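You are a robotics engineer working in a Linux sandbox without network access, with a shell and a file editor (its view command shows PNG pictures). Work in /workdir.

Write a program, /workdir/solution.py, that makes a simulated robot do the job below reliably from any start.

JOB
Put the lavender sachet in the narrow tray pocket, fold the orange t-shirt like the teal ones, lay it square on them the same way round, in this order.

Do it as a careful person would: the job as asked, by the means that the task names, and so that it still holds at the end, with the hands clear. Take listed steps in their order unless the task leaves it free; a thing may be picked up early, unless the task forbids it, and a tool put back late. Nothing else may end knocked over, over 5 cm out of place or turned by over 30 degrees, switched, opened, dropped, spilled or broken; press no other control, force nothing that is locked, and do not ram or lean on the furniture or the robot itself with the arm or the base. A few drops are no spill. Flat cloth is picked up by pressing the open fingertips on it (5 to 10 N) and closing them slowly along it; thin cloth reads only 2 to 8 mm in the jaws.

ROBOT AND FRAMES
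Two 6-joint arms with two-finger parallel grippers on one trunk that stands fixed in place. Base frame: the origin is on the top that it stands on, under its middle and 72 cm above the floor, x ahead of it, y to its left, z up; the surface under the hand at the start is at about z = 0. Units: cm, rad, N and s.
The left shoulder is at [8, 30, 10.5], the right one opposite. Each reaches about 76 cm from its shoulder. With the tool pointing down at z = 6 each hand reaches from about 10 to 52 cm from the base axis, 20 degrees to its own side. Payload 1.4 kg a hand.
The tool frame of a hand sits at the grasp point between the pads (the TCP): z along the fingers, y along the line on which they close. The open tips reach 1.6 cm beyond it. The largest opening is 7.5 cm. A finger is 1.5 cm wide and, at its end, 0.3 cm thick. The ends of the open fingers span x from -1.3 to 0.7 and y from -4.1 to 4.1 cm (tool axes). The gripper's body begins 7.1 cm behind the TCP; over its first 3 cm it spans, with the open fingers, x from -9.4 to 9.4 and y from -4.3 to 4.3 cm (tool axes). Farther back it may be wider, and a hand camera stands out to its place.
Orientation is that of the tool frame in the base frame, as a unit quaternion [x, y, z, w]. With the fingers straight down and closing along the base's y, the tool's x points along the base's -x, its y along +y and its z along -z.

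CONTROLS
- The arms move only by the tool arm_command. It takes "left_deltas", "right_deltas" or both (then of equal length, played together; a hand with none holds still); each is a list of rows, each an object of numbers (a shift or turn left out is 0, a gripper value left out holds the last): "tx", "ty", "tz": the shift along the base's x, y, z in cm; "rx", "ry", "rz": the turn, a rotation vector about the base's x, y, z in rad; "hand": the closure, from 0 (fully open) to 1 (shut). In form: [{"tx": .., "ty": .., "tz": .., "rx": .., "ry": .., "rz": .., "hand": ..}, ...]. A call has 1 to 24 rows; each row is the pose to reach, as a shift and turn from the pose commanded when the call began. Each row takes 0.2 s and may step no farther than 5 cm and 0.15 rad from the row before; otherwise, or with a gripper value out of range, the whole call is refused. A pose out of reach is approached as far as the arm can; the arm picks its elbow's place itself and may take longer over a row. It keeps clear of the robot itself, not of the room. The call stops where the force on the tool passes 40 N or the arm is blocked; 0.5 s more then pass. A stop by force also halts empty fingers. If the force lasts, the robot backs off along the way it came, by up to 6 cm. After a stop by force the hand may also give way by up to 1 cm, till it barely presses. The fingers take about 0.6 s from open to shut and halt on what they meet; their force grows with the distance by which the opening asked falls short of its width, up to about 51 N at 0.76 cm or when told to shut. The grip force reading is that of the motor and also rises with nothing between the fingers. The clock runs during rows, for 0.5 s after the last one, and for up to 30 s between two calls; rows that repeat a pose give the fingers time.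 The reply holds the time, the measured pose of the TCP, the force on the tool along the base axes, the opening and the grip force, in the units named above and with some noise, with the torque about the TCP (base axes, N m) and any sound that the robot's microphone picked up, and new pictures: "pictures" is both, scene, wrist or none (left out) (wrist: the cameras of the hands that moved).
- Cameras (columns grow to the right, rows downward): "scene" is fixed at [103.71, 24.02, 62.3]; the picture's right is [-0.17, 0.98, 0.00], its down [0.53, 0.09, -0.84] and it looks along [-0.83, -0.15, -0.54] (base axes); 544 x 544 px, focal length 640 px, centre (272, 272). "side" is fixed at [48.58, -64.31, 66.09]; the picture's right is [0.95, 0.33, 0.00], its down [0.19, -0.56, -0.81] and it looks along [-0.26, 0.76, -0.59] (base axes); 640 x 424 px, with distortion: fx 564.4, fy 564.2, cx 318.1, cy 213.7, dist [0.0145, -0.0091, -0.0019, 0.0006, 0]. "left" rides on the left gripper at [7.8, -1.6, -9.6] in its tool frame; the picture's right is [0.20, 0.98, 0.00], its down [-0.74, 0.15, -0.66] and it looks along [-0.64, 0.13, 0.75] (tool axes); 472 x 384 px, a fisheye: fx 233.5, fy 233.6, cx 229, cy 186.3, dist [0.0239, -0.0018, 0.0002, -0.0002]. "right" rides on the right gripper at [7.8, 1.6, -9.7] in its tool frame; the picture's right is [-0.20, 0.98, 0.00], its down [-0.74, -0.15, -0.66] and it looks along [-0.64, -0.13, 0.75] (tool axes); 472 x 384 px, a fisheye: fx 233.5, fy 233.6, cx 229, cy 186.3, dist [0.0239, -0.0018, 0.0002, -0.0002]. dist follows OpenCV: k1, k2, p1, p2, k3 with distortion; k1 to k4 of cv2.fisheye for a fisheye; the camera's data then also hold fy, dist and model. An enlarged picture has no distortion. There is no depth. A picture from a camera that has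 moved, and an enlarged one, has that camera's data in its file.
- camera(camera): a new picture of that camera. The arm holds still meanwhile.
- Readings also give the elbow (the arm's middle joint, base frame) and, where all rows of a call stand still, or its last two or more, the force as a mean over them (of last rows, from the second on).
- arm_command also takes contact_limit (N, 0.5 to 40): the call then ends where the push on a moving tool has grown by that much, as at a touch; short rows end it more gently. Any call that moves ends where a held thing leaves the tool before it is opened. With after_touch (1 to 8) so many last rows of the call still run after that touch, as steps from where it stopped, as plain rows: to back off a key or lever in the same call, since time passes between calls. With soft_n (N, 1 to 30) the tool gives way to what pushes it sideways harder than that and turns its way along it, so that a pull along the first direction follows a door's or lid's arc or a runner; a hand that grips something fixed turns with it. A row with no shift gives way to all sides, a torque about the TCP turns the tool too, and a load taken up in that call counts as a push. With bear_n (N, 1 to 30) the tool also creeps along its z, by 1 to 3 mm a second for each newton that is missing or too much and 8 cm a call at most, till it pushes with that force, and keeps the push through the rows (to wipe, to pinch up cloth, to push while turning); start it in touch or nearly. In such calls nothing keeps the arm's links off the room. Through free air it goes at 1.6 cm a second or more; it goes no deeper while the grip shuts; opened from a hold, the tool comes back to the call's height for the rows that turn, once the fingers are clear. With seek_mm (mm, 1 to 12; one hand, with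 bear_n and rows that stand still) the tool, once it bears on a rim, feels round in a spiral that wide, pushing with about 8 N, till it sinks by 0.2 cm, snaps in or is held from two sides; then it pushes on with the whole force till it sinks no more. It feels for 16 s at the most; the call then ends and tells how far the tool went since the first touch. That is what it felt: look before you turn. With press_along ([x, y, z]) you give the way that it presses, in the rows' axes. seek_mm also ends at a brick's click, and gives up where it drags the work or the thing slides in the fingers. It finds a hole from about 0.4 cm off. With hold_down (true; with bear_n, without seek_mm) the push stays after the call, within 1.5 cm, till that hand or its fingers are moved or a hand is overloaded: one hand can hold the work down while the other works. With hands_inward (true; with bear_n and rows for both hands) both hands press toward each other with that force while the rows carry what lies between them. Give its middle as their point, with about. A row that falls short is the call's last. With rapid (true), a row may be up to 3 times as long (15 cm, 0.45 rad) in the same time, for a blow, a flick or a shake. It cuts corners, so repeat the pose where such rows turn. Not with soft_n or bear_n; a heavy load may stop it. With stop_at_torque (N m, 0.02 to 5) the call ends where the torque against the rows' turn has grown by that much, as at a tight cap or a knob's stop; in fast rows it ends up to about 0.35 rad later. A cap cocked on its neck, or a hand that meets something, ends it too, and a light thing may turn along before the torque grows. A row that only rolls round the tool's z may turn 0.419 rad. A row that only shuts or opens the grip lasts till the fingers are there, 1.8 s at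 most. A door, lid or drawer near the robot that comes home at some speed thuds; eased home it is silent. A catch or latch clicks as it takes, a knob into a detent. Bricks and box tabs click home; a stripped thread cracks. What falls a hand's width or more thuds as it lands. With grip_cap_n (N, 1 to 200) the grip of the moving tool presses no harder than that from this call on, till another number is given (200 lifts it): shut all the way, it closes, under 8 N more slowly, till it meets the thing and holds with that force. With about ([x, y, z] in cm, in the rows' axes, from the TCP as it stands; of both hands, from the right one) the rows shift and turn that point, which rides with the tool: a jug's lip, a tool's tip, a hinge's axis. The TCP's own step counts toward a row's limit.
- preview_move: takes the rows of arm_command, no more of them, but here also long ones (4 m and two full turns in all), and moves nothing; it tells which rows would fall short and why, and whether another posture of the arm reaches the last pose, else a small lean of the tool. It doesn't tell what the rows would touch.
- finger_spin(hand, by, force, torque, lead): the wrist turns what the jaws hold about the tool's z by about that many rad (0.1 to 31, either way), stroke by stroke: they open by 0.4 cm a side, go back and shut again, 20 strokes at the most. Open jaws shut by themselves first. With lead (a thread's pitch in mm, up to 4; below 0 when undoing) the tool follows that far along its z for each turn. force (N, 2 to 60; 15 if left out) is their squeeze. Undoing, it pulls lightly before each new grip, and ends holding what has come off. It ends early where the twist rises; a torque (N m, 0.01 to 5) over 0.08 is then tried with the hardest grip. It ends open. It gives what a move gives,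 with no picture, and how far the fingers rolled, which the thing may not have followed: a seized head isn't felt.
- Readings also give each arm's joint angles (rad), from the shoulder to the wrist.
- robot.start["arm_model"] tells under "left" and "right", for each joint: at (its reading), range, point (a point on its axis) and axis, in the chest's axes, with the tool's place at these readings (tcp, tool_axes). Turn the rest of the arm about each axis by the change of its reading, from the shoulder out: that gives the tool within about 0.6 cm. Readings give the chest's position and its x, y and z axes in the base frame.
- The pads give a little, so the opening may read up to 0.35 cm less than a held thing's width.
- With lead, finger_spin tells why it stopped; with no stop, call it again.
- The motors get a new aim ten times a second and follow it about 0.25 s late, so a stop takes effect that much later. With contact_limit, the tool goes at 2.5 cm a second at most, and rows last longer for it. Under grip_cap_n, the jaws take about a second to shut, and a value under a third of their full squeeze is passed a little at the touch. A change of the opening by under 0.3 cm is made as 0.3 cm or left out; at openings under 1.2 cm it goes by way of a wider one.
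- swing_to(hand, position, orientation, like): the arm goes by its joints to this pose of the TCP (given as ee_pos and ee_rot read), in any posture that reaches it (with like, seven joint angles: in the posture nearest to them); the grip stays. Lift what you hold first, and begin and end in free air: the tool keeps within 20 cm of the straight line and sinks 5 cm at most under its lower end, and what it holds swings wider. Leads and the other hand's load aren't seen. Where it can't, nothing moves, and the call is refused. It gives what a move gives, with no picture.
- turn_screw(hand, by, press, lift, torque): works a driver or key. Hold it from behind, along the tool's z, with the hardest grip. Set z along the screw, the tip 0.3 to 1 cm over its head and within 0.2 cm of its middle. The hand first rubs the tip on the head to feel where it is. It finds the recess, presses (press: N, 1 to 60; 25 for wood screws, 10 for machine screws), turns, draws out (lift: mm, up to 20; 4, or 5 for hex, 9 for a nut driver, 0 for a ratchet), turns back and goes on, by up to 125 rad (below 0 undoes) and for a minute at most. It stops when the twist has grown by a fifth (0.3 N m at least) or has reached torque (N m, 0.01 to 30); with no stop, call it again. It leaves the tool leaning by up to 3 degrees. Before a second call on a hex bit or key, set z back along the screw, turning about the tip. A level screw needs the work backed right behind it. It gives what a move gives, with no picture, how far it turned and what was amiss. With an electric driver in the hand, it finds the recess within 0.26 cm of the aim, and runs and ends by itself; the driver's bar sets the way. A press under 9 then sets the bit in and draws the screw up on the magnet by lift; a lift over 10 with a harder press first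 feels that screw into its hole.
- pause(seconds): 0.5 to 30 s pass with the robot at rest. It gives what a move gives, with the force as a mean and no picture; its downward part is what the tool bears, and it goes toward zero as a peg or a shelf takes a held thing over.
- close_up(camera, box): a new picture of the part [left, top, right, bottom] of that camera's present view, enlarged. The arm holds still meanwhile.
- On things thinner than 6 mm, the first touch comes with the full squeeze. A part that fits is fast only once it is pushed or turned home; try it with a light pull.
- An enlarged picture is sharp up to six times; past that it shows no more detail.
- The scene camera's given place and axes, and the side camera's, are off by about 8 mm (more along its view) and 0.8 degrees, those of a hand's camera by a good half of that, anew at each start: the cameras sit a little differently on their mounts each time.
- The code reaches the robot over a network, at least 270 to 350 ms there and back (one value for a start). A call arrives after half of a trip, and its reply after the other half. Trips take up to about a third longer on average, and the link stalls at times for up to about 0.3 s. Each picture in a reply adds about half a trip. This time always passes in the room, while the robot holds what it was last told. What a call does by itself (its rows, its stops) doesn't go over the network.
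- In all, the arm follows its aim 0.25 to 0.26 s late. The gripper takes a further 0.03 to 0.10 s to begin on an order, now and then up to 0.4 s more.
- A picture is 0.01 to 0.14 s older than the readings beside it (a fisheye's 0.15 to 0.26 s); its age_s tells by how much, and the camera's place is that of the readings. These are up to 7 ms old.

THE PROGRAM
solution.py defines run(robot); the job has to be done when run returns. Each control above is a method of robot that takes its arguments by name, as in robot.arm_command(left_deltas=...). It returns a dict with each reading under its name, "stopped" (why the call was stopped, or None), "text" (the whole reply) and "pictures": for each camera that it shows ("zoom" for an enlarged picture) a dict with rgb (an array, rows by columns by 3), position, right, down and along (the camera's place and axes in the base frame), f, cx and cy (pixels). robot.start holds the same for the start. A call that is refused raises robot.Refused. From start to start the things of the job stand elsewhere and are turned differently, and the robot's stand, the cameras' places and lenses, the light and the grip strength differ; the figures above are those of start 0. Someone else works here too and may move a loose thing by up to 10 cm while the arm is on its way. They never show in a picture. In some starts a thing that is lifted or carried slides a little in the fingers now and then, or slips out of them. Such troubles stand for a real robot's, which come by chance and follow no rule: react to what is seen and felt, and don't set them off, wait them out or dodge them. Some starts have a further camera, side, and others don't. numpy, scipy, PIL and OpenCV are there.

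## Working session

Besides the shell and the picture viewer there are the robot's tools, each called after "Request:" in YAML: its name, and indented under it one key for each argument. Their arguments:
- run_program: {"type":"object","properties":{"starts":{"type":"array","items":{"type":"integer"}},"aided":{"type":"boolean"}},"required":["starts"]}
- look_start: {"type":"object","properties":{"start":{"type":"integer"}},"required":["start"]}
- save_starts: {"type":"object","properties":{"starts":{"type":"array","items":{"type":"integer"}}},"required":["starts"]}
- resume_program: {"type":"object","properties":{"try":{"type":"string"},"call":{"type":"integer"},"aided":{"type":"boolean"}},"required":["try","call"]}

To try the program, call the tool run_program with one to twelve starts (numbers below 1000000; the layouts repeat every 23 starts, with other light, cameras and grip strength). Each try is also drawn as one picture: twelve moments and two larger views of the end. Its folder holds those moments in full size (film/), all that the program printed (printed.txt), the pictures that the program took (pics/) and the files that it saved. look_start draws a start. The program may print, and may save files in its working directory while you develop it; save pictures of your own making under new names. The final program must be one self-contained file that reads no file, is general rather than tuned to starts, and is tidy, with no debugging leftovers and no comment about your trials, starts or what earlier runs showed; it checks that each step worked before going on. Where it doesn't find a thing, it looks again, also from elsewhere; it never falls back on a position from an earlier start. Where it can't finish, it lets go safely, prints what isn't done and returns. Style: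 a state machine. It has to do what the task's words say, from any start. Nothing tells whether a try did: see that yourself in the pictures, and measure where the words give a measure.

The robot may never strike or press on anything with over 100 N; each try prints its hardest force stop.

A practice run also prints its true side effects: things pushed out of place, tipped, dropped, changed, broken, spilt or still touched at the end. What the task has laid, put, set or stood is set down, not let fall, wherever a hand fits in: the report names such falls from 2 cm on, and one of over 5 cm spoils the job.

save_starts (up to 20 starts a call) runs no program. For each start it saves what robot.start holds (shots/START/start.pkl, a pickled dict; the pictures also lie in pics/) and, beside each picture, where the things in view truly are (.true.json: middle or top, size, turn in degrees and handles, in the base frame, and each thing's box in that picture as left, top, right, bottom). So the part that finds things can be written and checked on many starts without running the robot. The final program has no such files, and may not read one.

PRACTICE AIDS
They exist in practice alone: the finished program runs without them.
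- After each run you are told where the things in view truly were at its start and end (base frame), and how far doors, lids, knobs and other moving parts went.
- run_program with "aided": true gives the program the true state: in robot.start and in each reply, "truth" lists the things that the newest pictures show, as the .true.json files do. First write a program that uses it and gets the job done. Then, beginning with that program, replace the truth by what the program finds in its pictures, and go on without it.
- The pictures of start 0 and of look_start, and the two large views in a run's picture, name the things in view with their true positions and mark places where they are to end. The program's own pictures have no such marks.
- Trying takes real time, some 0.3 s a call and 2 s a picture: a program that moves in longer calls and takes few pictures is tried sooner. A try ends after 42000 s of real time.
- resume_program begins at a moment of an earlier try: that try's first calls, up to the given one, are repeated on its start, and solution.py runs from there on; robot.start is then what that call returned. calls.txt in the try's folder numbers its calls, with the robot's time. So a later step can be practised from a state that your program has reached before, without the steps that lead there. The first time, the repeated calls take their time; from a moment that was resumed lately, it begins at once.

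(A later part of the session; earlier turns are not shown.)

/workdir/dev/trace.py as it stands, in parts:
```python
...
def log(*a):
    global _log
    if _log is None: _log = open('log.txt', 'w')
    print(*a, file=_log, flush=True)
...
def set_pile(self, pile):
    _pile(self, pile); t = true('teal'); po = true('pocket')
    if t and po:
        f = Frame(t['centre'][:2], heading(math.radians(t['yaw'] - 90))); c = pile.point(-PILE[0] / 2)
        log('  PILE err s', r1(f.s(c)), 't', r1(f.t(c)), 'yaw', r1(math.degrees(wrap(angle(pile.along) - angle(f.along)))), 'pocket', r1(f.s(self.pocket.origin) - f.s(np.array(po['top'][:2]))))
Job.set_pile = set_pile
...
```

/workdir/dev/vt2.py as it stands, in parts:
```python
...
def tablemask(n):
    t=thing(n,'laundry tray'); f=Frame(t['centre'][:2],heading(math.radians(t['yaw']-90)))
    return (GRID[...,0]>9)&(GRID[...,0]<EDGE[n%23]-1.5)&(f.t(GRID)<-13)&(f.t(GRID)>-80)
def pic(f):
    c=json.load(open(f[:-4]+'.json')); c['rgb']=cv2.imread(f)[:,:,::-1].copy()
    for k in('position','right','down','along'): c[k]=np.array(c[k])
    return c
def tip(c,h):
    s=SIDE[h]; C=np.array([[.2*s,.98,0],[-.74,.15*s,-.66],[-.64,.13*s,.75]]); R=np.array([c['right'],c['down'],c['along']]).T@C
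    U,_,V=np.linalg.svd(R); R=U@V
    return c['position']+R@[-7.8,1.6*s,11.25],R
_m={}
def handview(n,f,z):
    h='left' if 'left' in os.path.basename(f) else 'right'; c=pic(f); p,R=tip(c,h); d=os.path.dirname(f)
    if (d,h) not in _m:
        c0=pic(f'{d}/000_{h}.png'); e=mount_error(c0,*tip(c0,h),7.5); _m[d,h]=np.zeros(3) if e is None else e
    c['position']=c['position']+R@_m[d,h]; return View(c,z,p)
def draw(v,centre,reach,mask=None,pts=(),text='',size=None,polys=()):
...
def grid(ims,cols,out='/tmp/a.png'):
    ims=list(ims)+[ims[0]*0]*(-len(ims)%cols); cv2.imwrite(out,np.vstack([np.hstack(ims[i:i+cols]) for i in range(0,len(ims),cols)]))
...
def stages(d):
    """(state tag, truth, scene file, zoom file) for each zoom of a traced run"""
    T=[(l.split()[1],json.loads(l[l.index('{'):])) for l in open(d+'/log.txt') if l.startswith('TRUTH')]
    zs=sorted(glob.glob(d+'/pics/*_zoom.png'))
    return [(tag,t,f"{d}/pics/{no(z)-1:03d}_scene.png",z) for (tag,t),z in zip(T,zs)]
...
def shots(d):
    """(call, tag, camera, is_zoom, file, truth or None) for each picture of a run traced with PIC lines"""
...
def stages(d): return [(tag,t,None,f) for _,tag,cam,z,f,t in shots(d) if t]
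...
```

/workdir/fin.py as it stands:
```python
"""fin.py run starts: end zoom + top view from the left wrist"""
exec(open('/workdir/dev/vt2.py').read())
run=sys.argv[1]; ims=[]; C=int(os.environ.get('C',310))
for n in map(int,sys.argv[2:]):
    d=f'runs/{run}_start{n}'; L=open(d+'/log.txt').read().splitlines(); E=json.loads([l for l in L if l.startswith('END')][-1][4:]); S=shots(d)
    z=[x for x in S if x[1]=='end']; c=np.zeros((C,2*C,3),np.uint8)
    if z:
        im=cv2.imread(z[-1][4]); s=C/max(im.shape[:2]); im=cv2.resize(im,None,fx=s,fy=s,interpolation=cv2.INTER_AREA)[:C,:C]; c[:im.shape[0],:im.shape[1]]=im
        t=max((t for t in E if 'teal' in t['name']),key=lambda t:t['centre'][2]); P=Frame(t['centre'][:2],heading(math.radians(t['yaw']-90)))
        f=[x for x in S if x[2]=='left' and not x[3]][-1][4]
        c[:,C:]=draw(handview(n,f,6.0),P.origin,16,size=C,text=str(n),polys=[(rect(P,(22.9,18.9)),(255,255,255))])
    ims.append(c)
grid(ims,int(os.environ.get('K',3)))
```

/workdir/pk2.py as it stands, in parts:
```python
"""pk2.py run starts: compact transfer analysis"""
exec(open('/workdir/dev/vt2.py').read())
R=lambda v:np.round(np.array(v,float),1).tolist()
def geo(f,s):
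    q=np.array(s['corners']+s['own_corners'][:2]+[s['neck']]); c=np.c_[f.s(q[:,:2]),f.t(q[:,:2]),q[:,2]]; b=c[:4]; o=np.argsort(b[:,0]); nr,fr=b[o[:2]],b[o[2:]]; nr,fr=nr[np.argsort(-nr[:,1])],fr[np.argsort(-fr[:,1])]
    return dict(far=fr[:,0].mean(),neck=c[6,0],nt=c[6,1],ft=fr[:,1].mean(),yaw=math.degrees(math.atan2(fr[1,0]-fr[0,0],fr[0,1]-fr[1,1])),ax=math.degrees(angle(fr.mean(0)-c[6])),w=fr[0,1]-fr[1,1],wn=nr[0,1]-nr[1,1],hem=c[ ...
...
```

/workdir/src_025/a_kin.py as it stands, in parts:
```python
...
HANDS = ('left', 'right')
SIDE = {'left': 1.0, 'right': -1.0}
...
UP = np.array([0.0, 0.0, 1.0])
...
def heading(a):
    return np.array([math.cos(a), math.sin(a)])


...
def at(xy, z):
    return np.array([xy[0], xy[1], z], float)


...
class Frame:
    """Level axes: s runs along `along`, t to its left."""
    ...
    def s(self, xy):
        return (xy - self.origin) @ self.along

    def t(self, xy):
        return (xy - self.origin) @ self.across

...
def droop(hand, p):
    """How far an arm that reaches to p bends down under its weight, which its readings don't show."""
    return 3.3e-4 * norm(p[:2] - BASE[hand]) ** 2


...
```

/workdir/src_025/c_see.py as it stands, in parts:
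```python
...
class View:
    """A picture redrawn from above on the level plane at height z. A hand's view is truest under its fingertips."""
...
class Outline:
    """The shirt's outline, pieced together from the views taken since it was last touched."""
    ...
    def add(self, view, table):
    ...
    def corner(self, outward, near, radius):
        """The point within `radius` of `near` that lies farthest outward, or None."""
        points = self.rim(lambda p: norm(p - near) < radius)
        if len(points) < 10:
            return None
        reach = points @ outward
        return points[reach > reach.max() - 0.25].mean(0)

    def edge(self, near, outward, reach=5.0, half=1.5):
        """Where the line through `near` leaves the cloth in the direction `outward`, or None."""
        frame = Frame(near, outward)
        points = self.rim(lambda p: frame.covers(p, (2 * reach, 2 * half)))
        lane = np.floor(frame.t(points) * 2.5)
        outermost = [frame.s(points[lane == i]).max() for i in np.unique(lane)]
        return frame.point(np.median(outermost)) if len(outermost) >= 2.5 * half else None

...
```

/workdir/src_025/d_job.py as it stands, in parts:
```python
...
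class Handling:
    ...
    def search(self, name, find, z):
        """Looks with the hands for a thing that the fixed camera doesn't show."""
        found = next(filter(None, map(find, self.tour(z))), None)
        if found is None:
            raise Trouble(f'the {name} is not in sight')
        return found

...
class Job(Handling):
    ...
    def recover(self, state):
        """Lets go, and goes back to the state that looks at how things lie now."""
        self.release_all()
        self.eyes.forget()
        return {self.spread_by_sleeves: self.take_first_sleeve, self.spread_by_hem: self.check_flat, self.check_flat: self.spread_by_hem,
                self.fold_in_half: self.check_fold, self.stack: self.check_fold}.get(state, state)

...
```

```bash
cd /workdir && cat > hf.py <<'EOF'
"""hf.py run starts: half fold analysis"""
exec(open('/workdir/pk2.py').read().split("if __name__")[0])
run=sys.argv[1]
for n in map(int,sys.argv[2:]):
    d=f'runs/{run}_start{n}'; L=open(d+'/log.txt').read().splitlines()
    i=[k for k,l in enumerate(L) if l.startswith('STATE check_fold')]
    if not i: continue
    fr=eval(L[i[0]].split('frame')[1]); S=Frame(fr[:2],heading(math.radians(fr[2]))); st=stages(d)
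    a=[x for x in st if x[0]=='fold_sides'][-1][1]; b=[x for x in st if x[0]=='check_fold'][0][1]; sw=[x for x in st if x[0]=='swing']
    P=lambda p:R([S.s(np.array(p[:2])),S.t(np.array(p[:2]))])
    j=max(k for k,l in enumerate(L[:i[0]]) if '-0.9]' in l); W=[l for l in L[j+1:i[0]] if l.startswith('[')]
    H=lambda l:[P(eval(p)) for p in re.findall(r'at(\[.*?\])',l)]
    g=geo(S,b); v=[l for l in L if l.startswith('VARIANT')][0][8:]
    print(f"{n:3d} {v} | pre hemedge {R(np.sort(S.s(np.array(a['corners'])[:,:2]))[:2])} hemc {[P(p)[0] for p in a['own_corners'][:2]]} neck {P(a['neck'])} | pinch {H(L[j])} land {H(W[0])} | post hemc {[P(p)[0] for p in b['own_corners'][:2]]} neck {P(b['neck'])} near {R(g['nr'][:,:2])} far {R(g['fr'][:,0])}")
EOF
python hf.py 025 7 2 21 9 15 19 127 3 18; python hf.py 024 7 147 114 9 15 19 3 18; python hf.py 023 7 114 6 15 19 127 3 10; C=250 python fin.py 025 7 2 21 9 15 19 127 3 18
```

```text
  7 mirror 0.55 arc 11.5 | pre hemedge [0.3, 1.5] hemc [3.6, 2.5] neck [42.6, -0.7] | pinch [] land [[-3.6, 8.6], [-0.5, -7.5]] | post hemc [4.8, 3.5] neck [-4.0, -1.3] near [[-4.1, 7.9], [-2.6, -9.4]] far [18.4, 17.2]
  2 mirror -0.1 arc 11.5 | pre hemedge [-0.9, -0.3] hemc [0.1, 3.2] neck [40.6, -0.1] | pinch [[40.0, -5.9]] land [[-1.5, 6.2], [-0.5, -6.3]] | post hemc [2.4, 4.7] neck [-6.6, 1.1] near [[-5.6, 9.8], [-6.1, -6.5]] far [17.5, 16.7]
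 21 mirror -0.1 arc 16.0 | pre hemedge [-0.5, 0.7] hemc [5.4, 6.6] neck [41.4, -0.2] | pinch [] land [[-4.5, 6.7], [-0.6, -2.5]] | post hemc [3.4, 7.4] neck [0.5, 1.2] near [[-3.6, 11.1], [-4.1, -6.4]] far [15.7, 12.9]
  9 mirror -0.1 arc 11.5 | pre hemedge [-1.5, -1.3] hemc [1.0, 1.5] neck [39.7, -2.3] | pinch [[40.2, 4.2], [38.3, -5.6]] land [[-1.9, 4.7], [0.3, -6.1]] | post hemc [1.6, 2.4] neck [-4.5, -2.2] near [[-5.1, 6.2], [-5.0, -7.0]] far [17.1, 16.3]
 15 mirror 0.55 arc 16.0 | pre hemedge [0.1, 1.4] hemc [-0.3, 6.4] neck [41.0, -0.1] | pinch [] land [[-3.8, 8.0], [-1.7, -8.7]] | post hemc [1.1, 8.6] neck [-2.8, 0.5] near [[-2.1, 8.7], [0.6, -10.5]] far [18.6, 18.2]
 19 mirror -0.1 arc 16.0 | pre hemedge [0.9, 1.1] hemc [3.1, 3.2] neck [43.0, 0.0] | pinch [] land [[-4.4, 6.3], [-3.3, -8.1]] | post hemc [4.3, 4.5] neck [-4.2, -2.4] near [[-5.5, 5.2], [-1.9, -11.5]] far [17.6, 18.1]
127 mirror -0.1 arc 11.5 | pre hemedge [-0.7, -0.5] hemc [1.0, 0.3] neck [41.0, -0.3] | pinch [] land [[-4.7, 5.9], [-3.9, -7.7]] | post hemc [1.6, 0.6] neck [-5.0, -0.1] near [[-4.8, 7.1], [-4.6, -8.5]] far [17.1, 16.5]
  3 mirror 0.55 arc 16.0 | pre hemedge [-1.5, -1.1] hemc [1.4, -0.0] neck [40.2, -0.3] | pinch [] land [[-3.6, 8.4], [-3.7, -8.7]] | post hemc [3.3, 1.9] neck [-2.8, -0.8] near [[-2.4, 7.5], [-2.6, -9.3]] far [18.2, 17.4]
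 18 mirror -0.1 arc 16.0 | pre hemedge [-0.7, -0.4] hemc [4.4, 1.1] neck [40.8, -1.0] | pinch [] land [[-2.7, 5.9], [-3.9, -5.6]] | post hemc [4.3, 2.1] neck [-5.6, 0.1] near [[-4.8, 8.7], [-6.1, -6.7]] far [17.1, 14.7]
  7 mode 0 pitch 0.0 free False | pre hemedge [-0.6, 0.1] hemc [2.3, 1.8] neck [41.7, -0.9] | pinch [[42.4, 5.0], [41.1, -6.5]] land [[-1.0, 5.3], [-0.0, -6.3]] | post hemc [2.5, 2.7] neck [-3.8, -1.0] near [[-2.6, 7.5], [-3.8, -8.7]] far [18.6, 17.7]
147 mode 0 pitch 0.35 free False | pre hemedge [-0.7, -0.5] hemc [-0.7, 1.9] neck [40.0, -0.8] | pinch [[41.1, 3.6], [40.3, -5.3]] land [[-1.5, 4.2], [-0.7, -5.2]] | post hemc [-0.8, 0.9] neck [-3.8, 0.5] near [[-3.9, 7.2], [-1.0, -8.9]] far [15.0, 16.9]
114 mode 0 pitch 0.0 free True | pre hemedge [-0.7, -0.5] hemc [-0.3, 0.6] neck [40.9, -0.1] | pinch [[41.7, 5.3], [40.6, -6.5]] land [[-0.6, 5.8], [0.1, -6.3]] | post hemc [1.4, 2.4] neck [-1.8, 0.9] near [[-1.0, 9.7], [-1.6, -6.9]] far [19.4, 19.0]
  9 mode 2 pitch 0.0 free False | pre hemedge [-1.7, -1.3] hemc [-1.2, 1.0] neck [39.5, -2.1] | pinch [[41.1, 3.6], [39.9, -3.6]] land [[-1.5, 4.2], [-0.5, -3.5]] | post hemc [-0.9, 1.4] neck [-2.6, -2.2] near [[-1.8, 7.3], [-0.8, -8.6]] far [16.1, 18.2]
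 15 mode 0 pitch 0.35 free False | pre hemedge [-1.7, -1.4] hemc [-0.5, 1.8] neck [40.4, 0.1] | pinch [[40.2, 5.3], [40.2, -4.4]] land [[-1.2, 5.2], [-0.6, -4.5]] | post hemc [1.0, 2.4] neck [-3.4, 0.0] near [[-3.2, 8.0], [-2.2, -6.7]] far [18.2, 17.3]
 19 mode 2 pitch 0.35 free True | pre hemedge [0.1, 0.7] hemc [3.6, 3.7] neck [40.0, 0.1] | pinch [[40.0, 6.1], [39.0, -6.6]] land [[-0.9, 6.0], [0.5, -6.7]] | post hemc [2.5, 2.7] neck [-2.8, -0.3] near [[-2.1, 7.6], [-0.9, -10.0]] far [16.5, 17.0]
  3 mode 0 pitch 0.35 free True | pre hemedge [-1.7, -1.6] hemc [-0.2, 2.1] neck [39.2, -0.5] | pinch [[38.5, 5.3], [38.2, -6.3]] land [[0.0, 5.6], [-0.0, -5.9]] | post hemc [0.5, 2.0] neck [-2.1, -0.6] near [[-0.2, 7.6], [-2.4, -9.4]] far [17.7, 17.8]
 18 mode 2 pitch 0.35 free False | pre hemedge [0.4, 0.7] hemc [1.2, 3.5] neck [42.0, -0.6] | pinch [[42.6, 4.8], [42.0, -5.6]] land [[-1.0, 5.2], [-0.6, -5.7]] | post hemc [2.3, 3.4] neck [-3.1, -0.2] near [[-3.3, 8.0], [-2.2, -8.3]] far [18.6, 18.8]
  7 mode 0 arc 7.5 hold 7 | pre hemedge [-0.7, 0.0] hemc [3.7, 2.0] neck [41.5, -1.1] | pinch [[41.1, 6.6], [40.5, -8.0]] land [[21.1, 7.0], [20.9, -8.6]] | post hemc [1.4, -0.1] neck [-2.9, -1.4] near [[-2.8, 8.0], [-3.2, -9.8]] far [17.7, 16.5]
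114 mode 1 arc 7.5 hold 11 | pre hemedge [-1.3, -0.9] hemc [-0.1, 4.8] neck [40.3, -0.4] | pinch [[39.7, 7.0], [38.7, -7.5]] land [[20.0, 7.6], [20.4, -7.8]] | post hemc [-2.2, 3.8] neck [-0.7, -0.3] near [[-1.8, 9.7], [-3.3, -8.0]] far [18.3, 16.1]
  6 mode 0 arc 7.5 hold 7 | pre hemedge [-0.6, -0.1] hemc [1.3, 1.3] neck [41.7, -0.5] | pinch [[41.0, 6.9], [39.7, -7.9]] land [[20.8, 7.0], [20.8, -8.4]] | post hemc [1.4, 1.3] neck [-2.1, -1.2] near [[-0.3, 7.4], [-0.9, -9.8]] far [18.5, 18.0]
 15 mode 0 arc 10.5 hold 11 | pre hemedge [-0.4, 1.8] hemc [-0.3, 2.3] neck [40.3, 0.1] | pinch [[39.0, 7.4], [39.3, -7.1]] land [[20.1, 7.7], [20.2, -7.8]] | post hemc [0.7, 3.3] neck [-1.3, 1.1] near [[0.2, 10.2], [0.2, -9.7]] far [19.4, 18.9]
 19 mode 1 arc 10.5 hold 7 | pre hemedge [0.4, 0.5] hemc [2.1, 1.5] neck [42.2, 0.1] | pinch [[41.6, 7.1], [40.8, -7.3]] land [[21.1, 7.2], [20.6, -7.9]] | post hemc [2.0, 1.7] neck [-2.7, -1.8] near [[-4.9, 3.0], [-0.4, -12.1]] far [18.6, 18.9]
127 mode 2 arc 10.5 hold 11 | pre hemedge [-0.7, -0.0] hemc [3.5, -0.6] neck [40.2, -0.3] | pinch [[39.2, 7.0], [39.0, -7.3]] land [[20.3, 7.4], [20.0, -8.0]] | post hemc [3.5, -0.8] neck [-2.8, -1.5] near [[-2.8, 6.2], [-2.1, -9.6]] far [17.5, 17.4]
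  3 mode 1 arc 10.5 hold 7 | pre hemedge [-1.2, -0.9] hemc [1.2, 0.3] neck [40.6, -0.4] | pinch [[38.8, 7.6], [40.0, -7.7]] land [[20.2, 8.4], [20.6, -7.9]] | post hemc [1.7, 1.0] neck [-2.9, -1.4] near [[-1.9, 8.6], [-2.3, -11.1]] far [18.2, 18.0]
 10 mode 2 arc 7.5 hold 7 | pre hemedge [-0.6, -0.6] hemc [1.5, 1.7] neck [41.4, 0.0] | pinch [[40.7, 6.7], [39.9, -7.8]] land [[20.9, 7.2], [20.6, -8.4]] | post hemc [0.3, -0.1] neck [-1.5, 0.1] near [[-1.9, 7.4], [-1.1, -9.3]] far [18.3, 18.6]
```

View /tmp/a.png

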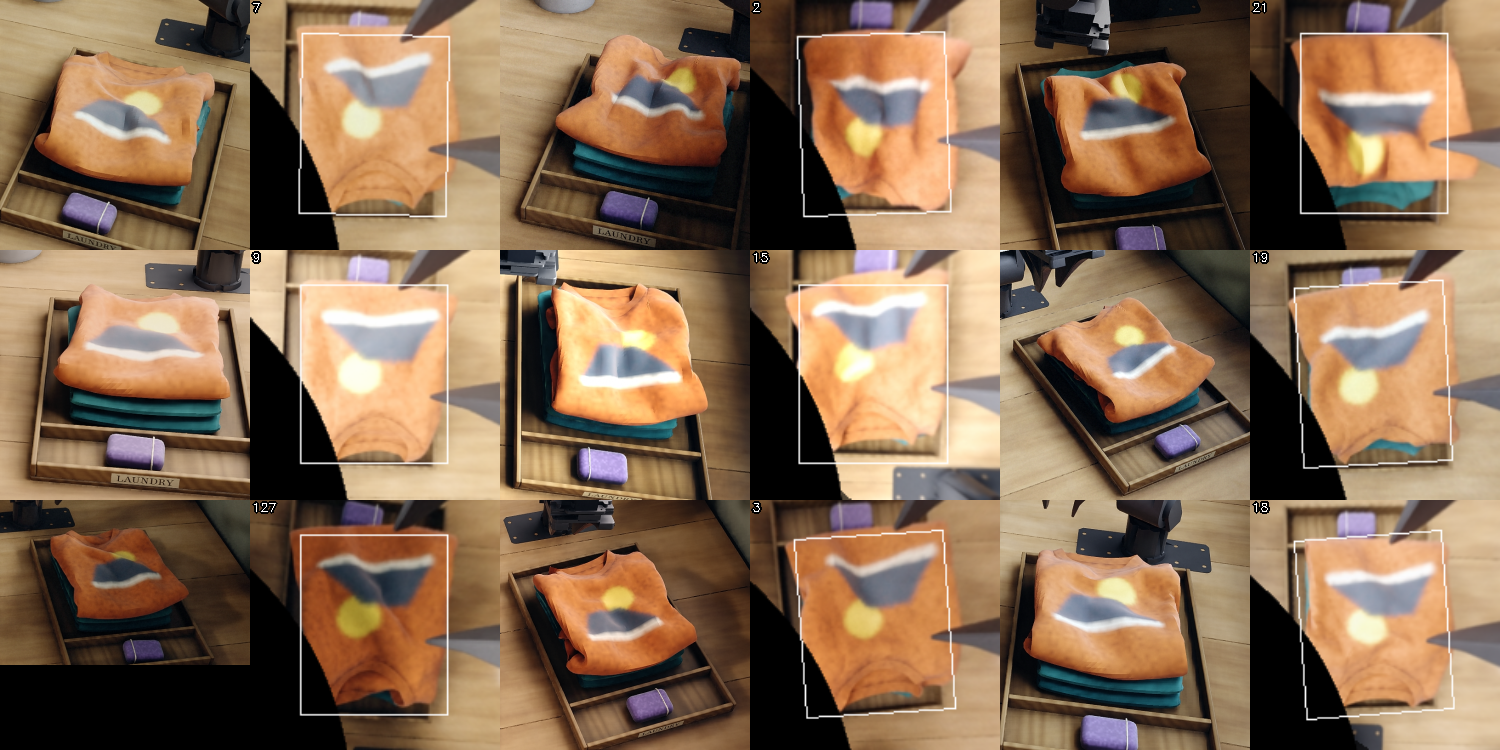

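```bash
cd /workdir && cat dev/vt2.py | head -70
```

```text
"""helpers for offline vision tests (src version)"""
import sys,glob,json,re,time,pickle,os
for f in ('a_kin','b_arms','c_see'): exec(open(f'/workdir/src/{f}.py').read())
EDGE={0:62,1:62,2:62,3:62,4:62,5:67,6:62,7:62,8:62,9:60,10:67,11:62,12:62,13:59,14:62,15:54.5,16:67,17:62,18:59,19:62,20:62,21:62,22:62}
ORDER=[6,7,9,11,13,14,16,17,18,19,21,22]
def things(n): return json.load(open(f'/workdir/shots/{n%23}/pics/000_scene.true.json'))['things']
def thing(n,name): return max((t for t in things(n) if name in t['name']),key=lambda t:t.get('centre',[0,0,0])[2])
def tablemask(n):
    t=thing(n,'laundry tray'); f=Frame(t['centre'][:2],heading(math.radians(t['yaw']-90)))
    return (GRID[...,0]>9)&(GRID[...,0]<EDGE[n%23]-1.5)&(f.t(GRID)<-13)&(f.t(GRID)>-80)
def pic(f):
    c=json.load(open(f[:-4]+'.json')); c['rgb']=cv2.imread(f)[:,:,::-1].copy()
    for k in('position','right','down','along'): c[k]=np.array(c[k])
    return c
def tip(c,h):
    s=SIDE[h]; C=np.array([[.2*s,.98,0],[-.74,.15*s,-.66],[-.64,.13*s,.75]]); R=np.array([c['right'],c['down'],c['along']]).T@C
    U,_,V=np.linalg.svd(R); R=U@V
    return c['position']+R@[-7.8,1.6*s,11.25],R
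_m={}
def handview(n,f,z):
    h='left' if 'left' in os.path.basename(f) else 'right'; c=pic(f); p,R=tip(c,h); d=os.path.dirname(f)
    if (d,h) not in _m:
        c0=pic(f'{d}/000_{h}.png'); e=mount_error(c0,*tip(c0,h),7.5); _m[d,h]=np.zeros(3) if e is None else e
    c['position']=c['position']+R@_m[d,h]; return View(c,z,p)
def draw(v,centre,reach,mask=None,pts=(),text='',size=None,polys=()):
    im=(np.clip(v.rgb,0,1)*255).astype(np.uint8)[:,:,::-1].copy(); im[~v.seen]//=3
    px=lambda p:tuple(int(round(x)) for x in ((np.asarray(p)[:2]-CORNER)*SCALE)[::-1])
    if mask is not None: cv2.drawContours(im,cv2.findContours(mask.astype(np.uint8),cv2.RETR_LIST,cv2.CHAIN_APPROX_NONE)[0],-1,(255,0,0),1)
    for P,col in polys: cv2.polylines(im,[np.array([px(p) for p in P])],True,col,1)
    for p,col in pts:
        if p is not None: cv2.circle(im,px(p),2,col,-1)
    r=int(reach*SCALE); c=px(centre); im=cv2.copyMakeBorder(im,300,300,300,300,0)[c[1]+300-r:c[1]+300+r,c[0]+300-r:c[0]+300+r][::-1,::-1].copy()
    if size: im=cv2.resize(im,(size,size),interpolation=cv2.INTER_AREA if size<2*r else cv2.INTER_LINEAR)
    cv2.putText(im,text,(2,11),0,.4,(0,0,0),3); cv2.putText(im,text,(2,11),0,.4,(255,255,255),1); return im
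def rect(f,size): return [f.point(a*size[0]/2,b*size[1]/2) for a,b in((1,1),(1,-1),(-1,-1),(-1,1))]
def grid(ims,cols,out='/tmp/a.png'):
    ims=list(ims)+[ims[0]*0]*(-len(ims)%cols); cv2.imwrite(out,np.vstack([np.hstack(ims[i:i+cols]) for i in range(0,len(ims),cols)]))
def truths(d): return {l.split()[1]:json.loads(l[l.index('{'):]) for l in open(d+'/log.txt') if l.startswith('TRUTH')}
no=lambda f:int(os.path.basename(f)[:3])
def stages(d):
    """(state tag, truth, scene file, zoom file) for each zoom of a traced run"""
    T=[(l.split()[1],json.loads(l[l.index('{'):])) for l in open(d+'/log.txt') if l.startswith('TRUTH')]
    zs=sorted(glob.glob(d+'/pics/*_zoom.png'))
    return [(tag,t,f"{d}/pics/{no(z)-1:03d}_scene.png",z) for (tag,t),z in zip(T,zs)]
def pictures(d):
    """(state, camera, file) for each picture the program asked for, from the log"""
    L=open(d+'/log.txt').read().splitlines(); st=None; out=[]
    files={c:[f for f in sorted(glob.glob(d+f'/pics/*_{c}.png')) if no(f)>0] for c in('left','right','scene')}
    for l in L:
        if l.startswith('STATE'): st=l.split()[1]
        m=re.search(r' (scene|left|right|right/left|left/right)$',l) if l.startswith('[') else None
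        if m:
            for c in m[1].split('/'):
                if files[c]: out.append((st,c,files[c].pop(0)))
    return out
def shots(d):
    """(call, tag, camera, is_zoom, file, truth or None) for each picture of a run traced with PIC lines"""
    L=open(d+'/log.txt').read().splitlines(); files={}; out=[]
    for i,l in enumerate(L):
        if l.startswith('  PIC'):
            _,call,tag,cam,*names=l.split()
            for nm in names:
                fs=files.setdefault(nm,[f for f in sorted(glob.glob(d+f'/pics/*_{nm}.png')) if no(f)>0])
                t=json.loads(L[i+1][L[i+1].index('{'):]) if i+1<len(L) and L[i+1].startswith('TRUTH') else None
                if fs: out.append((int(call),tag,cam if nm=='zoom' else nm,nm=='zoom',fs.pop(0),t))
    return out
def stages(d): return [(tag,t,None,f) for _,tag,cam,z,f,t in shots(d) if t]
DROOP=3.3e-4
```

```bash
cd /workdir && cat > sh.py <<'EOF'
"""sh.py run starts: wrist views at the shoulder hover"""
exec(open('/workdir/dev/vt2.py').read())
run=sys.argv[1]; ims=[]
for n in map(int,sys.argv[2:]):
    d=f'runs/{run}_start{n}'; L=open(d+'/log.txt').read().splitlines(); i=[k for k,l in enumerate(L) if l.startswith('STATE fold_in_half')][0]
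    fr=eval([l for l in L if l.startswith('STATE check_fold')][0].split('frame')[1]); S=Frame(fr[:2],heading(math.radians(fr[2])))
    tr=[x for x in stages(d) if x[0]=='fold_sides'][-1][1]
    sh=[x for x in shots(d) if x[1]=='fold_in_half' and x[2] in HANDS and not x[3]]
    call=[x[0] for x in sh if sum(y[0]==x[0] for y in sh)==2][0]
    for h in HANDS:
        f=[x[4] for x in sh if x[0]==call and x[2]==h][0]; g=[l for l in L[i:] if l.startswith('  GRIP '+h)][0]; p=np.array(eval(re.search(r'\[.*?\]',g)[0]))
        v=handview(n,f,0.2); c=pic(f); t,R=tip(c,h); c['position']=c['position']+R@_m[os.path.dirname(f),h]-droop(h,t)*UP; v=View(c,0.3,t)
        o=Outline(); o.add(v,tablemask(n)); e=o.edge(p,S.along,4); out=SIDE[h]*S.across
        sd=o.edge(p-2.2*S.along,out,4,1.0); cp=o.corner(S.along,p-2*out+1.8*S.along,4)
        y=R[:2,1]; print(n,h,'edge',None if e is None else round(S.s(e)-S.s(p),1),'side',None if sd is None else round((sd-p)@out,1),'collar',None if cp is None else np.round([S.s(cp)-S.s(np.array(tr['neck'][:2])),(cp-p)@out],1),'tip off',np.round(t[:2]-p,1))
        ims.append(draw(v,p-2*out,9,o.cloth,[(p,(0,0,255)),(e,(0,255,0)),(sd,(255,255,0)),(cp,(255,0,255)),(tr['neck'],(255,255,255)),(t[:2]+2.3*y,(0,0,0)),(t[:2]-2.3*y,(0,0,0))],f'{n} {h}',250))
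grid(ims,6)
EOF
python sh.py 025 7 2 21 9 15 19 127 3 18
```

```text
7 left edge -0.1 side 2.2 collar [-0.3 -1. ] tip off [-0.8 -0.9]
7 right edge None side None collar [ 2.3 -4.4] tip off [-0.7 -0.1]
2 left edge 0.4 side 1.6 collar [ 1.9 -3.1] tip off [-0.6 -0.9]
2 right edge -1.6 side 1.2 collar [-1.4 -0.1] tip off [-1.1  0.2]
21 left edge 1.5 side 2.3 collar [ 3.2 -4.2] tip off [-0.8 -0.8]
21 right edge 0.9 side 1.8 collar [-0.9 -0. ] tip off [-0.8  0.5]
9 left edge -1.0 side 2.2 collar [ 0.3 -1. ] tip off [-1.1 -0.7]
9 right edge 0.8 side 1.6 collar [ 0.5 -0.2] tip off [-0.7  0.2]
15 left edge 0.4 side 1.2 collar [ 1.4 -2.6] tip off [-0.5 -0. ]
15 right edge 0.4 side 1.2 collar [ 0.2 -1.4] tip off [-0.6  0.2]
19 left edge -1.1 side 2.4 collar [-0.4  0.5] tip off [-0.8 -0.4]
19 right edge -0.2 side 0.5 collar [ 1.4 -4.8] tip off [-0.7  0.6]
127 left edge 0.6 side 2.2 collar [ 1.  -0.8] tip off [-0.5 -0.4]
127 right edge 0.2 side 1.0 collar [ 0.5 -2.8] tip off [-0.5  0.2]
3 left edge 0.1 side 1.3 collar [ 0.7 -2.1] tip off [-1.  -0.3]
3 right edge 1.0 side 0.9 collar [ 2.2 -3.2] tip off [-0.8  0.1]
18 left edge -0.2 side 2.5 collar [ 0.8 -0.9] tip off [-0.8 -0.4]
18 right edge -0.2 side 1.6 collar [ 0.2 -0.4] tip off [-0.6  0.2]
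```

View /tmp/a.png

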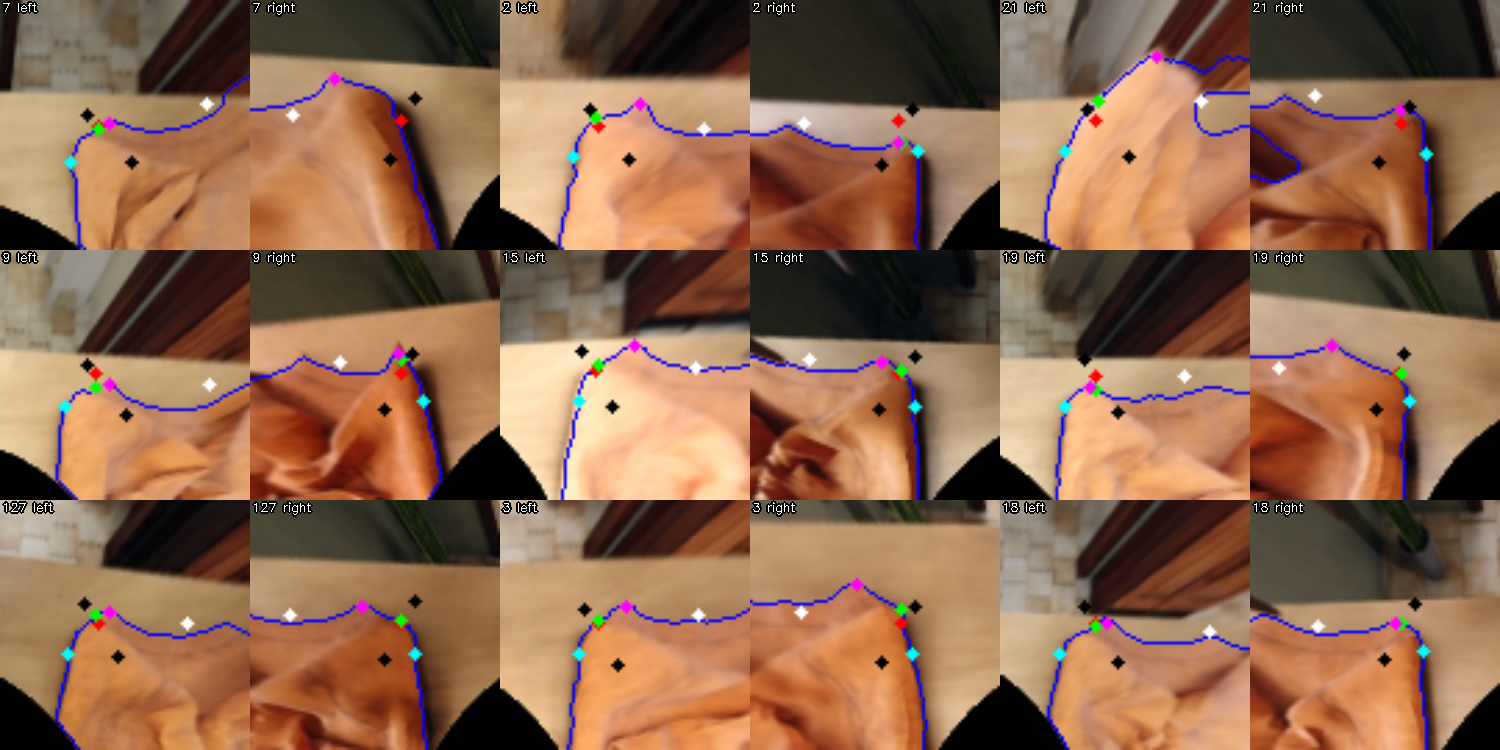

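```bash
cd /workdir && for r in 024 025; do for d in runs/${r}_start*; do n=${d##*start}; echo "$r $n $(grep CAMERA $d/log.txt) | $(grep 'PILE err' $d/log.txt | sed 's/PILE err//; s/pocket.*//' | tr '\n' '|')"; done; done | cut -c1-200; sed -n 141,175p src/c_see.py; grep -n "def straight_edge" -A 22 src/c_see.py
```

```text
024 111 CAMERA scene |    s -2.7 t 0.9 yaw 0.4 |   s -0.2 t -0.8 yaw 0.4 |   s -0.1 t -0.8 yaw 0.4 |   s 0.7 t 0.6 yaw 0.8 |   s -0.3 t -0.5 yaw 0.8 |
024 114 CAMERA side |    s 0.2 t 0.1 yaw 1.3 |   s 0.5 t -0.3 yaw 1.3 |   s 0.8 t 0.0 yaw 1.5 |   s 0.4 t -0.2 yaw 1.5 |
024 127 CAMERA side |    s -1.1 t -0.3 yaw 1.6 |   s 0.1 t 0.4 yaw 1.6 |   s -0.2 t 0.3 yaw 0.7 |   s -0.0 t 0.6 yaw 0.7 |
024 147 CAMERA side |    s -0.5 t 0.4 yaw 1.1 |   s -0.7 t 0.3 yaw 1.1 |   s -0.1 t 0.3 yaw 1.7 |   s -0.6 t 0.3 yaw 1.7 |
024 15 CAMERA scene |    s -1.7 t -0.5 yaw 0.4 |   s 0.9 t -0.3 yaw 0.4 |   s 0.7 t -0.5 yaw 0.4 |   s 0.1 t -0.7 yaw 0.2 |   s 0.0 t -0.4 yaw 0.2 |
024 18 CAMERA scene |    s 2.1 t -0.7 yaw 1.2 |   s -0.4 t 0.2 yaw 1.2 |   s -0.9 t 0.1 yaw 1.2 |   s 0.1 t 0.6 yaw 1.3 |   s -0.3 t 0.0 yaw 1.3 |
024 19 CAMERA scene |    s 0.0 t 0.5 yaw 0.8 |   s -0.4 t -0.5 yaw 0.8 |   s -0.1 t 2.0 yaw 0.1 |   s -0.8 t -0.4 yaw 0.1 |
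024 2 CAMERA scene |    s 1.0 t 2.0 yaw -0.1 |   s 0.1 t -0.2 yaw -0.1 |   s 0.9 t -0.2 yaw 1.0 |   s -0.5 t -0.5 yaw 1.0 |
024 21 CAMERA scene |    s 0.5 t 0.1 yaw 2.3 |   s -0.5 t -1.3 yaw 2.3 |   s -1.2 t -0.6 yaw 1.5 |   s 0.4 t -0.4 yaw 1.5 |
024 3 CAMERA scene |    s -1.6 t -0.2 yaw 1.8 |   s 0.3 t 0.2 yaw 1.8 |   s -0.4 t -0.0 yaw 0.3 |   s 0.2 t 0.3 yaw 0.3 |
024 7 CAMERA scene |    s 1.7 t 0.5 yaw 0.0 |   s -0.5 t 0.3 yaw 0.0 |   s 0.4 t 1.3 yaw 0.2 |   s -0.5 t 0.4 yaw 0.2 |
024 9 CAMERA scene |    s -0.9 t 3.3 yaw -0.2 |   s -1.0 t 0.5 yaw -0.2 |   s -1.6 t 0.7 yaw -0.2 |   s 0.3 t 0.7 yaw 2.1 |   s -0.5 t 0.2 yaw 2.1 |
025 111 CAMERA scene |    s -2.7 t 0.9 yaw 0.2 |   s -0.2 t -0.8 yaw 0.2 |   s -0.1 t -0.8 yaw 0.2 |
025 114 CAMERA side |    s 0.2 t 0.1 yaw 1.3 |   s 0.5 t -0.3 yaw 1.3 |
025 127 CAMERA side |    s -1.1 t -0.3 yaw 1.6 |   s 0.0 t 0.5 yaw 1.6 |   s -0.4 t 0.2 yaw 1.2 |   s -0.0 t 0.5 yaw 1.2 |
025 147 CAMERA side |    s -0.5 t 0.4 yaw 1.1 |   s -0.5 t 0.3 yaw 1.1 |
025 15 CAMERA scene |    s -1.7 t -0.5 yaw 0.4 |   s 0.9 t -0.3 yaw 0.4 |   s 0.8 t -0.5 yaw 0.4 |   s 0.5 t -0.4 yaw 0.1 |   s 0.5 t -0.1 yaw 0.1 |
025 18 CAMERA scene |    s 2.1 t -0.7 yaw 1.2 |   s -0.5 t 0.2 yaw 1.2 |   s -0.9 t 0.2 yaw 1.2 |   s -0.0 t 0.4 yaw 1.9 |   s -0.3 t -0.0 yaw 1.9 |
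025 19 CAMERA scene |    s 0.0 t 0.5 yaw 0.7 |   s -0.5 t -0.5 yaw 0.7 |   s 0.1 t 2.2 yaw -0.2 |   s -0.7 t -0.4 yaw -0.2 |   s -0.7 t -0.6 yaw -0.2 |
025 2 CAMERA scene |    s 1.0 t 2.1 yaw -0.1 |   s 0.3 t -0.2 yaw -0.1 |   s 0.9 t -0.3 yaw 1.0 |   s -0.3 t -0.5 yaw 1.0 |
025 21 CAMERA scene |    s 0.5 t 0.1 yaw 2.3 |   s -0.7 t -1.3 yaw 2.3 |   s -1.2 t -0.4 yaw 1.1 |   s 0.2 t -0.3 yaw 1.1 |
025 3 CAMERA scene |    s -1.6 t -0.3 yaw 1.8 |   s 0.3 t 0.2 yaw 1.8 |   s -0.3 t -0.1 yaw 0.4 |   s 0.2 t 0.4 yaw 0.4 |
025 7 CAMERA scene |    s 1.7 t 0.5 yaw 0.0 |   s -0.5 t 0.3 yaw 0.0 |   s 0.5 t 1.5 yaw -0.1 |   s -0.6 t 0.3 yaw -0.1 |
025 9 CAMERA scene |    s -0.9 t 3.3 yaw -0.2 |   s -0.4 t 0.0 yaw -0.2 |   s -0.2 t 0.2 yaw -0.2 |   s 1.0 t 0.5 yaw 1.6 |   s -0.2 t 0.2 yaw 1.6 |
    def pile(self):
        """Frame at the middle of the teal pile's far edge, pointing away from the robot, or None."""
        mask = self.patch(-self.red - 0.2 * self.yellow - 7, 80)
        if mask is None:
            return None
        points = GRID[mask]
        cut = grown(~self.seen, 2)[mask]
        frame = Frame(points.mean(0), [1, 0])
        for _ in range(3):
            s, t = frame.s(points), frame.t(points)
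            far = np.median([s[abs(t - lane) < 0.3].max(initial=-99) for lane in np.arange(-4, 4.1, 0.5)])
            rows = [(row - far, abs(s - row) < 0.25) for row in far - np.arange(3.5, 20.0, 0.5)]
            middles = [(row, (t[on].max() + t[on].min()) / 2) for row, on in rows
                       if on.any() and not cut[on].any() and np.ptp(t[on]) > 14]
            if len(middles) < 8:
                return None
            slope, offset = np.polyfit(*np.transpose(middles), 1)
            frame = Frame(frame.point(far, offset), frame.along + slope * frame.across)
        return frame

    def pocket(self, guess):
        """Frame across the tray's pocket, fitted to its two long walls, or None. Their tops are lighter than their insides."""
        s, t = np.mgrid[-6:6.01:0.1, -9:9.01:0.4]
        light = np.where(self.seen, np.log(self.light + 8), np.nan)
        width, best, found = 58, 0.1, None
        shifts = s[width // 2 + 2:-width // 2 - 2, 0]
        for swerve in np.arange(-0.15, 0.151, 0.01):
            frame = Frame(guess.origin, guess.along + swerve * guess.across)
            patch = sample(light, frame, s, t)
            rise = np.nan_to_num(np.clip(patch[4:] - patch[:-4], -0.15, 0.15)).mean(1)
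            near, far = -rise[:-width], rise[width:]
            score = np.minimum(near + far, 3 * np.minimum(near, far) + 0.05) * (abs(shifts) < 2.2)
            if score.max() > best:
                best, found = score.max(), Frame(frame.point(shifts[score.argmax()]), frame.along)
        return found
59:def straight_edge(values, frame):
60-    """Frame on the straight line near a frame's origin across which the values drop most, or None."""
61-    s, t = np.mgrid[-3.5:3.51:0.1, -7.5:7.51:0.5]
62-    drop = -ndimage.gaussian_filter1d(sample(values, frame, s, t), 3.0, axis=0, order=1)
63-    lanes, places = t[0], s[drop.argmax(0), 0]
64-    slope, offset = stats.siegelslopes(places, lanes)
65-    on = (abs(places - offset - slope * lanes) < 0.8) & (drop.max(0) > 0.01)
66-    if on.mean() < 0.6:
67-        return None
68-    slope, offset = np.polyfit(lanes[on], places[on], 1)
69-    return Frame(frame.point(offset), frame.along - slope * frame.across)
70-
71-
72-def mount_error(picture, p, R, opening):
73-    """How far a hand's camera sits from its reading, in tool axes, judged by the fingertips. None if they don't show."""
74-    depth, across = np.mgrid[-30:31, -20:21] * 0.05
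75-    width, weight = 0.14 + 0.27 * np.maximum(depth, 0), 1 / (0.6 + abs(depth))
76-    finger = weight * ((depth > 0) & (abs(across) < width - 0.05))
77-    around = weight * ((depth > -0.45) & (abs(across) < width + 0.4) & ((depth < -0.05) | (abs(across) > width + 0.05)))
78-    wedge = np.float32(around / around.sum() - finger / finger.sum())
79-    brightness = np.log(np.float32(picture['rgb'][..., 0]) + 25)
80-    camera = R.T @ (picture['position'] - p)
81-    z, y = np.mgrid[3.6:-4:-0.05, -3:3:0.05]
```

```bash
cd /workdir && for r in 014 015 016 017 018 020 023 024 025; do for f in runs/${r}_start*/log.txt; do grep -H "^TROUBLE" $f | sed -E 's#runs/##; s#/log.txt:TROUBLE##; s/; the commanded.*//' | cut -c1-120 | uniq -c; done; done | head -90
```

```text
      4 014_start0 spread_by_sleeves the fingers keep closing on nothing
      1 014_start1 fold_sides the fingers keep closing on nothing
      5 014_start1 fold_sides a hand fell short
      5 014_start10 stack stopped in row 9 (left hand): the force on the tool passed its limit at 40 N (the readings are from af
      6 014_start12 fold_sides a hand fell short
      2 014_start14 fold_sides a hand fell short
      1 014_start14 stack stopped in row 11 (right hand): the force on the tool passed its limit at 46 N (the readings are from 
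      1 014_start14 stack stopped in row 10 (left hand): the force on the tool passed its limit at 46 N (the readings are from a
      1 014_start14 stack stopped in row 10 (left hand): the force on the tool passed its limit at 47 N (the readings are from a
      1 014_start14 stack stopped in row 10 (left hand): the force on the tool passed its limit at 46 N (the readings are from a
      1 014_start14 stack stopped in row 9 (right hand): the force on the tool passed its limit at 40 N (the readings are from a
      1 014_start14 stack stopped in row 9 (left hand): the force on the tool passed its limit at 48 N (the readings are from af
      1 014_start14 stack stopped in row 10 (left hand): the force on the tool passed its limit at 47 N (the readings are from a
      2 014_start15 stack stopped in row 13 (right hand): the force on the tool passed its limit at 40 N (the readings are from 
      1 014_start15 stack stopped in row 12 (left hand): the force on the tool passed its limit at 40 N (the readings are from a
      4 014_start2 spread_by_sleeves the fingers keep closing on nothing
      1 014_start20 fold_sides a hand fell short
      5 014_start20 fold_sides the fingers keep closing on nothing
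      1 014_start3 stack stopped in row 9 (left hand): the force on the tool passed its limit at 40 N (the readings are from aft
      1 014_start3 stack stopped in row 10 (left hand): the force on the tool passed its limit at 40 N (the readings are from af
      1 014_start3 stack stopped in row 10 (right hand): the force on the tool passed its limit at 44 N (the readings are from a
      2 014_start3 stack stopped in row 9 (left hand): the force on the tool passed its limit at 40 N (the readings are from aft
      1 014_start3 stack stopped in row 10 (left hand): the force on the tool passed its limit at 40 N (the readings are from af
      1 014_start3 stack stopped in row 9 (left hand): the force on the tool passed its limit at 40 N (the readings are from aft
      1 014_start4 fold_sides stopped in row 10 (left hand): the arm was blocked (arm near the other arm)
      6 014_start4 fold_sides a hand fell short
      1 014_start5 fold_sides stopped in row 10 (left hand): the arm was blocked (arm near the other arm)
      2 014_start5 fold_sides a hand fell short
      1 014_start5 fold_sides stopped in row 10 (left hand): the arm was blocked (arm near the other arm)
      2 014_start5 fold_sides a hand fell short
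      1 014_start5 fold_sides stopped in row 10 (left hand): the arm was blocked (arm near the other arm)
      1 014_start8 fold_sides stopped in row 10 (left hand): the arm was blocked (arm near the other arm)
      6 014_start8 fold_sides a hand fell short
      1 015_start0 stack stopped in row 11 (left hand): the arm was blocked
      9 015_start0 stack the shirt is not in sight
      1 015_start1 stack stopped in row 11 (left hand): the arm was blocked
      9 015_start1 stack the shirt is not in sight
      2 015_start2 fold_in_half the fingers keep closing on nothing
      8 015_start2 fold_in_half the left hand cannot work at [59.3 -9.6  4.8]
      1 015_start4 stack stopped in row 11 (left hand): the arm was blocked
      9 015_start4 stack the shirt is not in sight
      3 015_start5 fold_in_half the fingers keep closing on nothing
     10 015_start8 stack the folded shirt's sides don't show
      1 016_start11 stow_sachet the sachet is no longer where it was seen
      2 016_start16 stow_sachet the fingers missed the sachet
      1 016_start16 stow_sachet the sachet is no longer where it was seen
      4 016_start16 stow_sachet the fingers missed the sachet
      1 016_start16 stow_sachet stopped in row 1 (left hand): the held thing left the tool
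      2 016_start16 stow_sachet the fingers missed the sachet
      1 016_start18 fold_in_half a hand fell short
      9 016_start22 spread_by_hem the right hand cannot work at [ 15.3 -27.9   4.8]
      9 016_start7 spread_by_hem the right hand cannot work at [ 16.3 -27.    4.8]
      9 016_start9 spread_by_hem the right hand cannot work at [ 15.8 -28.1   4.8]
      1 017_start17 stow_sachet the sachet is no longer where it was seen
      1 017_start18 stow_sachet the sachet is no longer where it was seen
      1 017_start21 check_flat the collar doesn't show
      1 017_start21 fold_in_half the left hand cannot work at [ 58.  -11.9   4.8]
      1 017_start21 fold_in_half the left hand cannot work at [ 58.  -12.    4.8]
      1 017_start21 fold_in_half the left hand cannot work at [ 57.8 -12.1   4.8]
      1 017_start21 fold_in_half the left hand cannot work at [ 57.9 -11.4   4.8]
      1 018_start13 stow_sachet the fingers missed the sachet
      1 018_start19 spread_by_sleeves the fingers keep closing on nothing
      1 018_start19 spread_by_sleeves the second sleeve doesn't show
      1 018_start19 spread_by_sleeves the fingers keep closing on nothing
      1 018_start2 stow_sachet the sachet is no longer where it was seen
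      1 018_start2 stack the fingers missed some layers of the folded shirt
      4 018_start21 stow_sachet the sachet is no longer where it was seen
      3 023_start147 fold_in_half the fingers keep closing on nothing
      1 023_start2 fold_in_half the cloth has left the fingers
      4 023_start2 check_fold the shirt is not folded in half
      1 023_start21 fold_in_half the cloth has left the fingers
      1 024_start111 fold_in_half the fingers close on nothing
      1 024_start127 fold_in_half the fingers close on nothing
      3 024_start2 fold_in_half the fingers close on nothing
      2 024_start21 fold_in_half the fingers close on nothing
      1 024_start9 stow_sachet the sachet is no longer where it was seen
      1 025_start114 stow_sachet stopped in row 10 (left hand): the held thing left the tool
      3 025_start114 stow_sachet the sachet is no longer where it was seen
      1 025_start15 fold_sides the controller broke the call off; the robot may have moved
```

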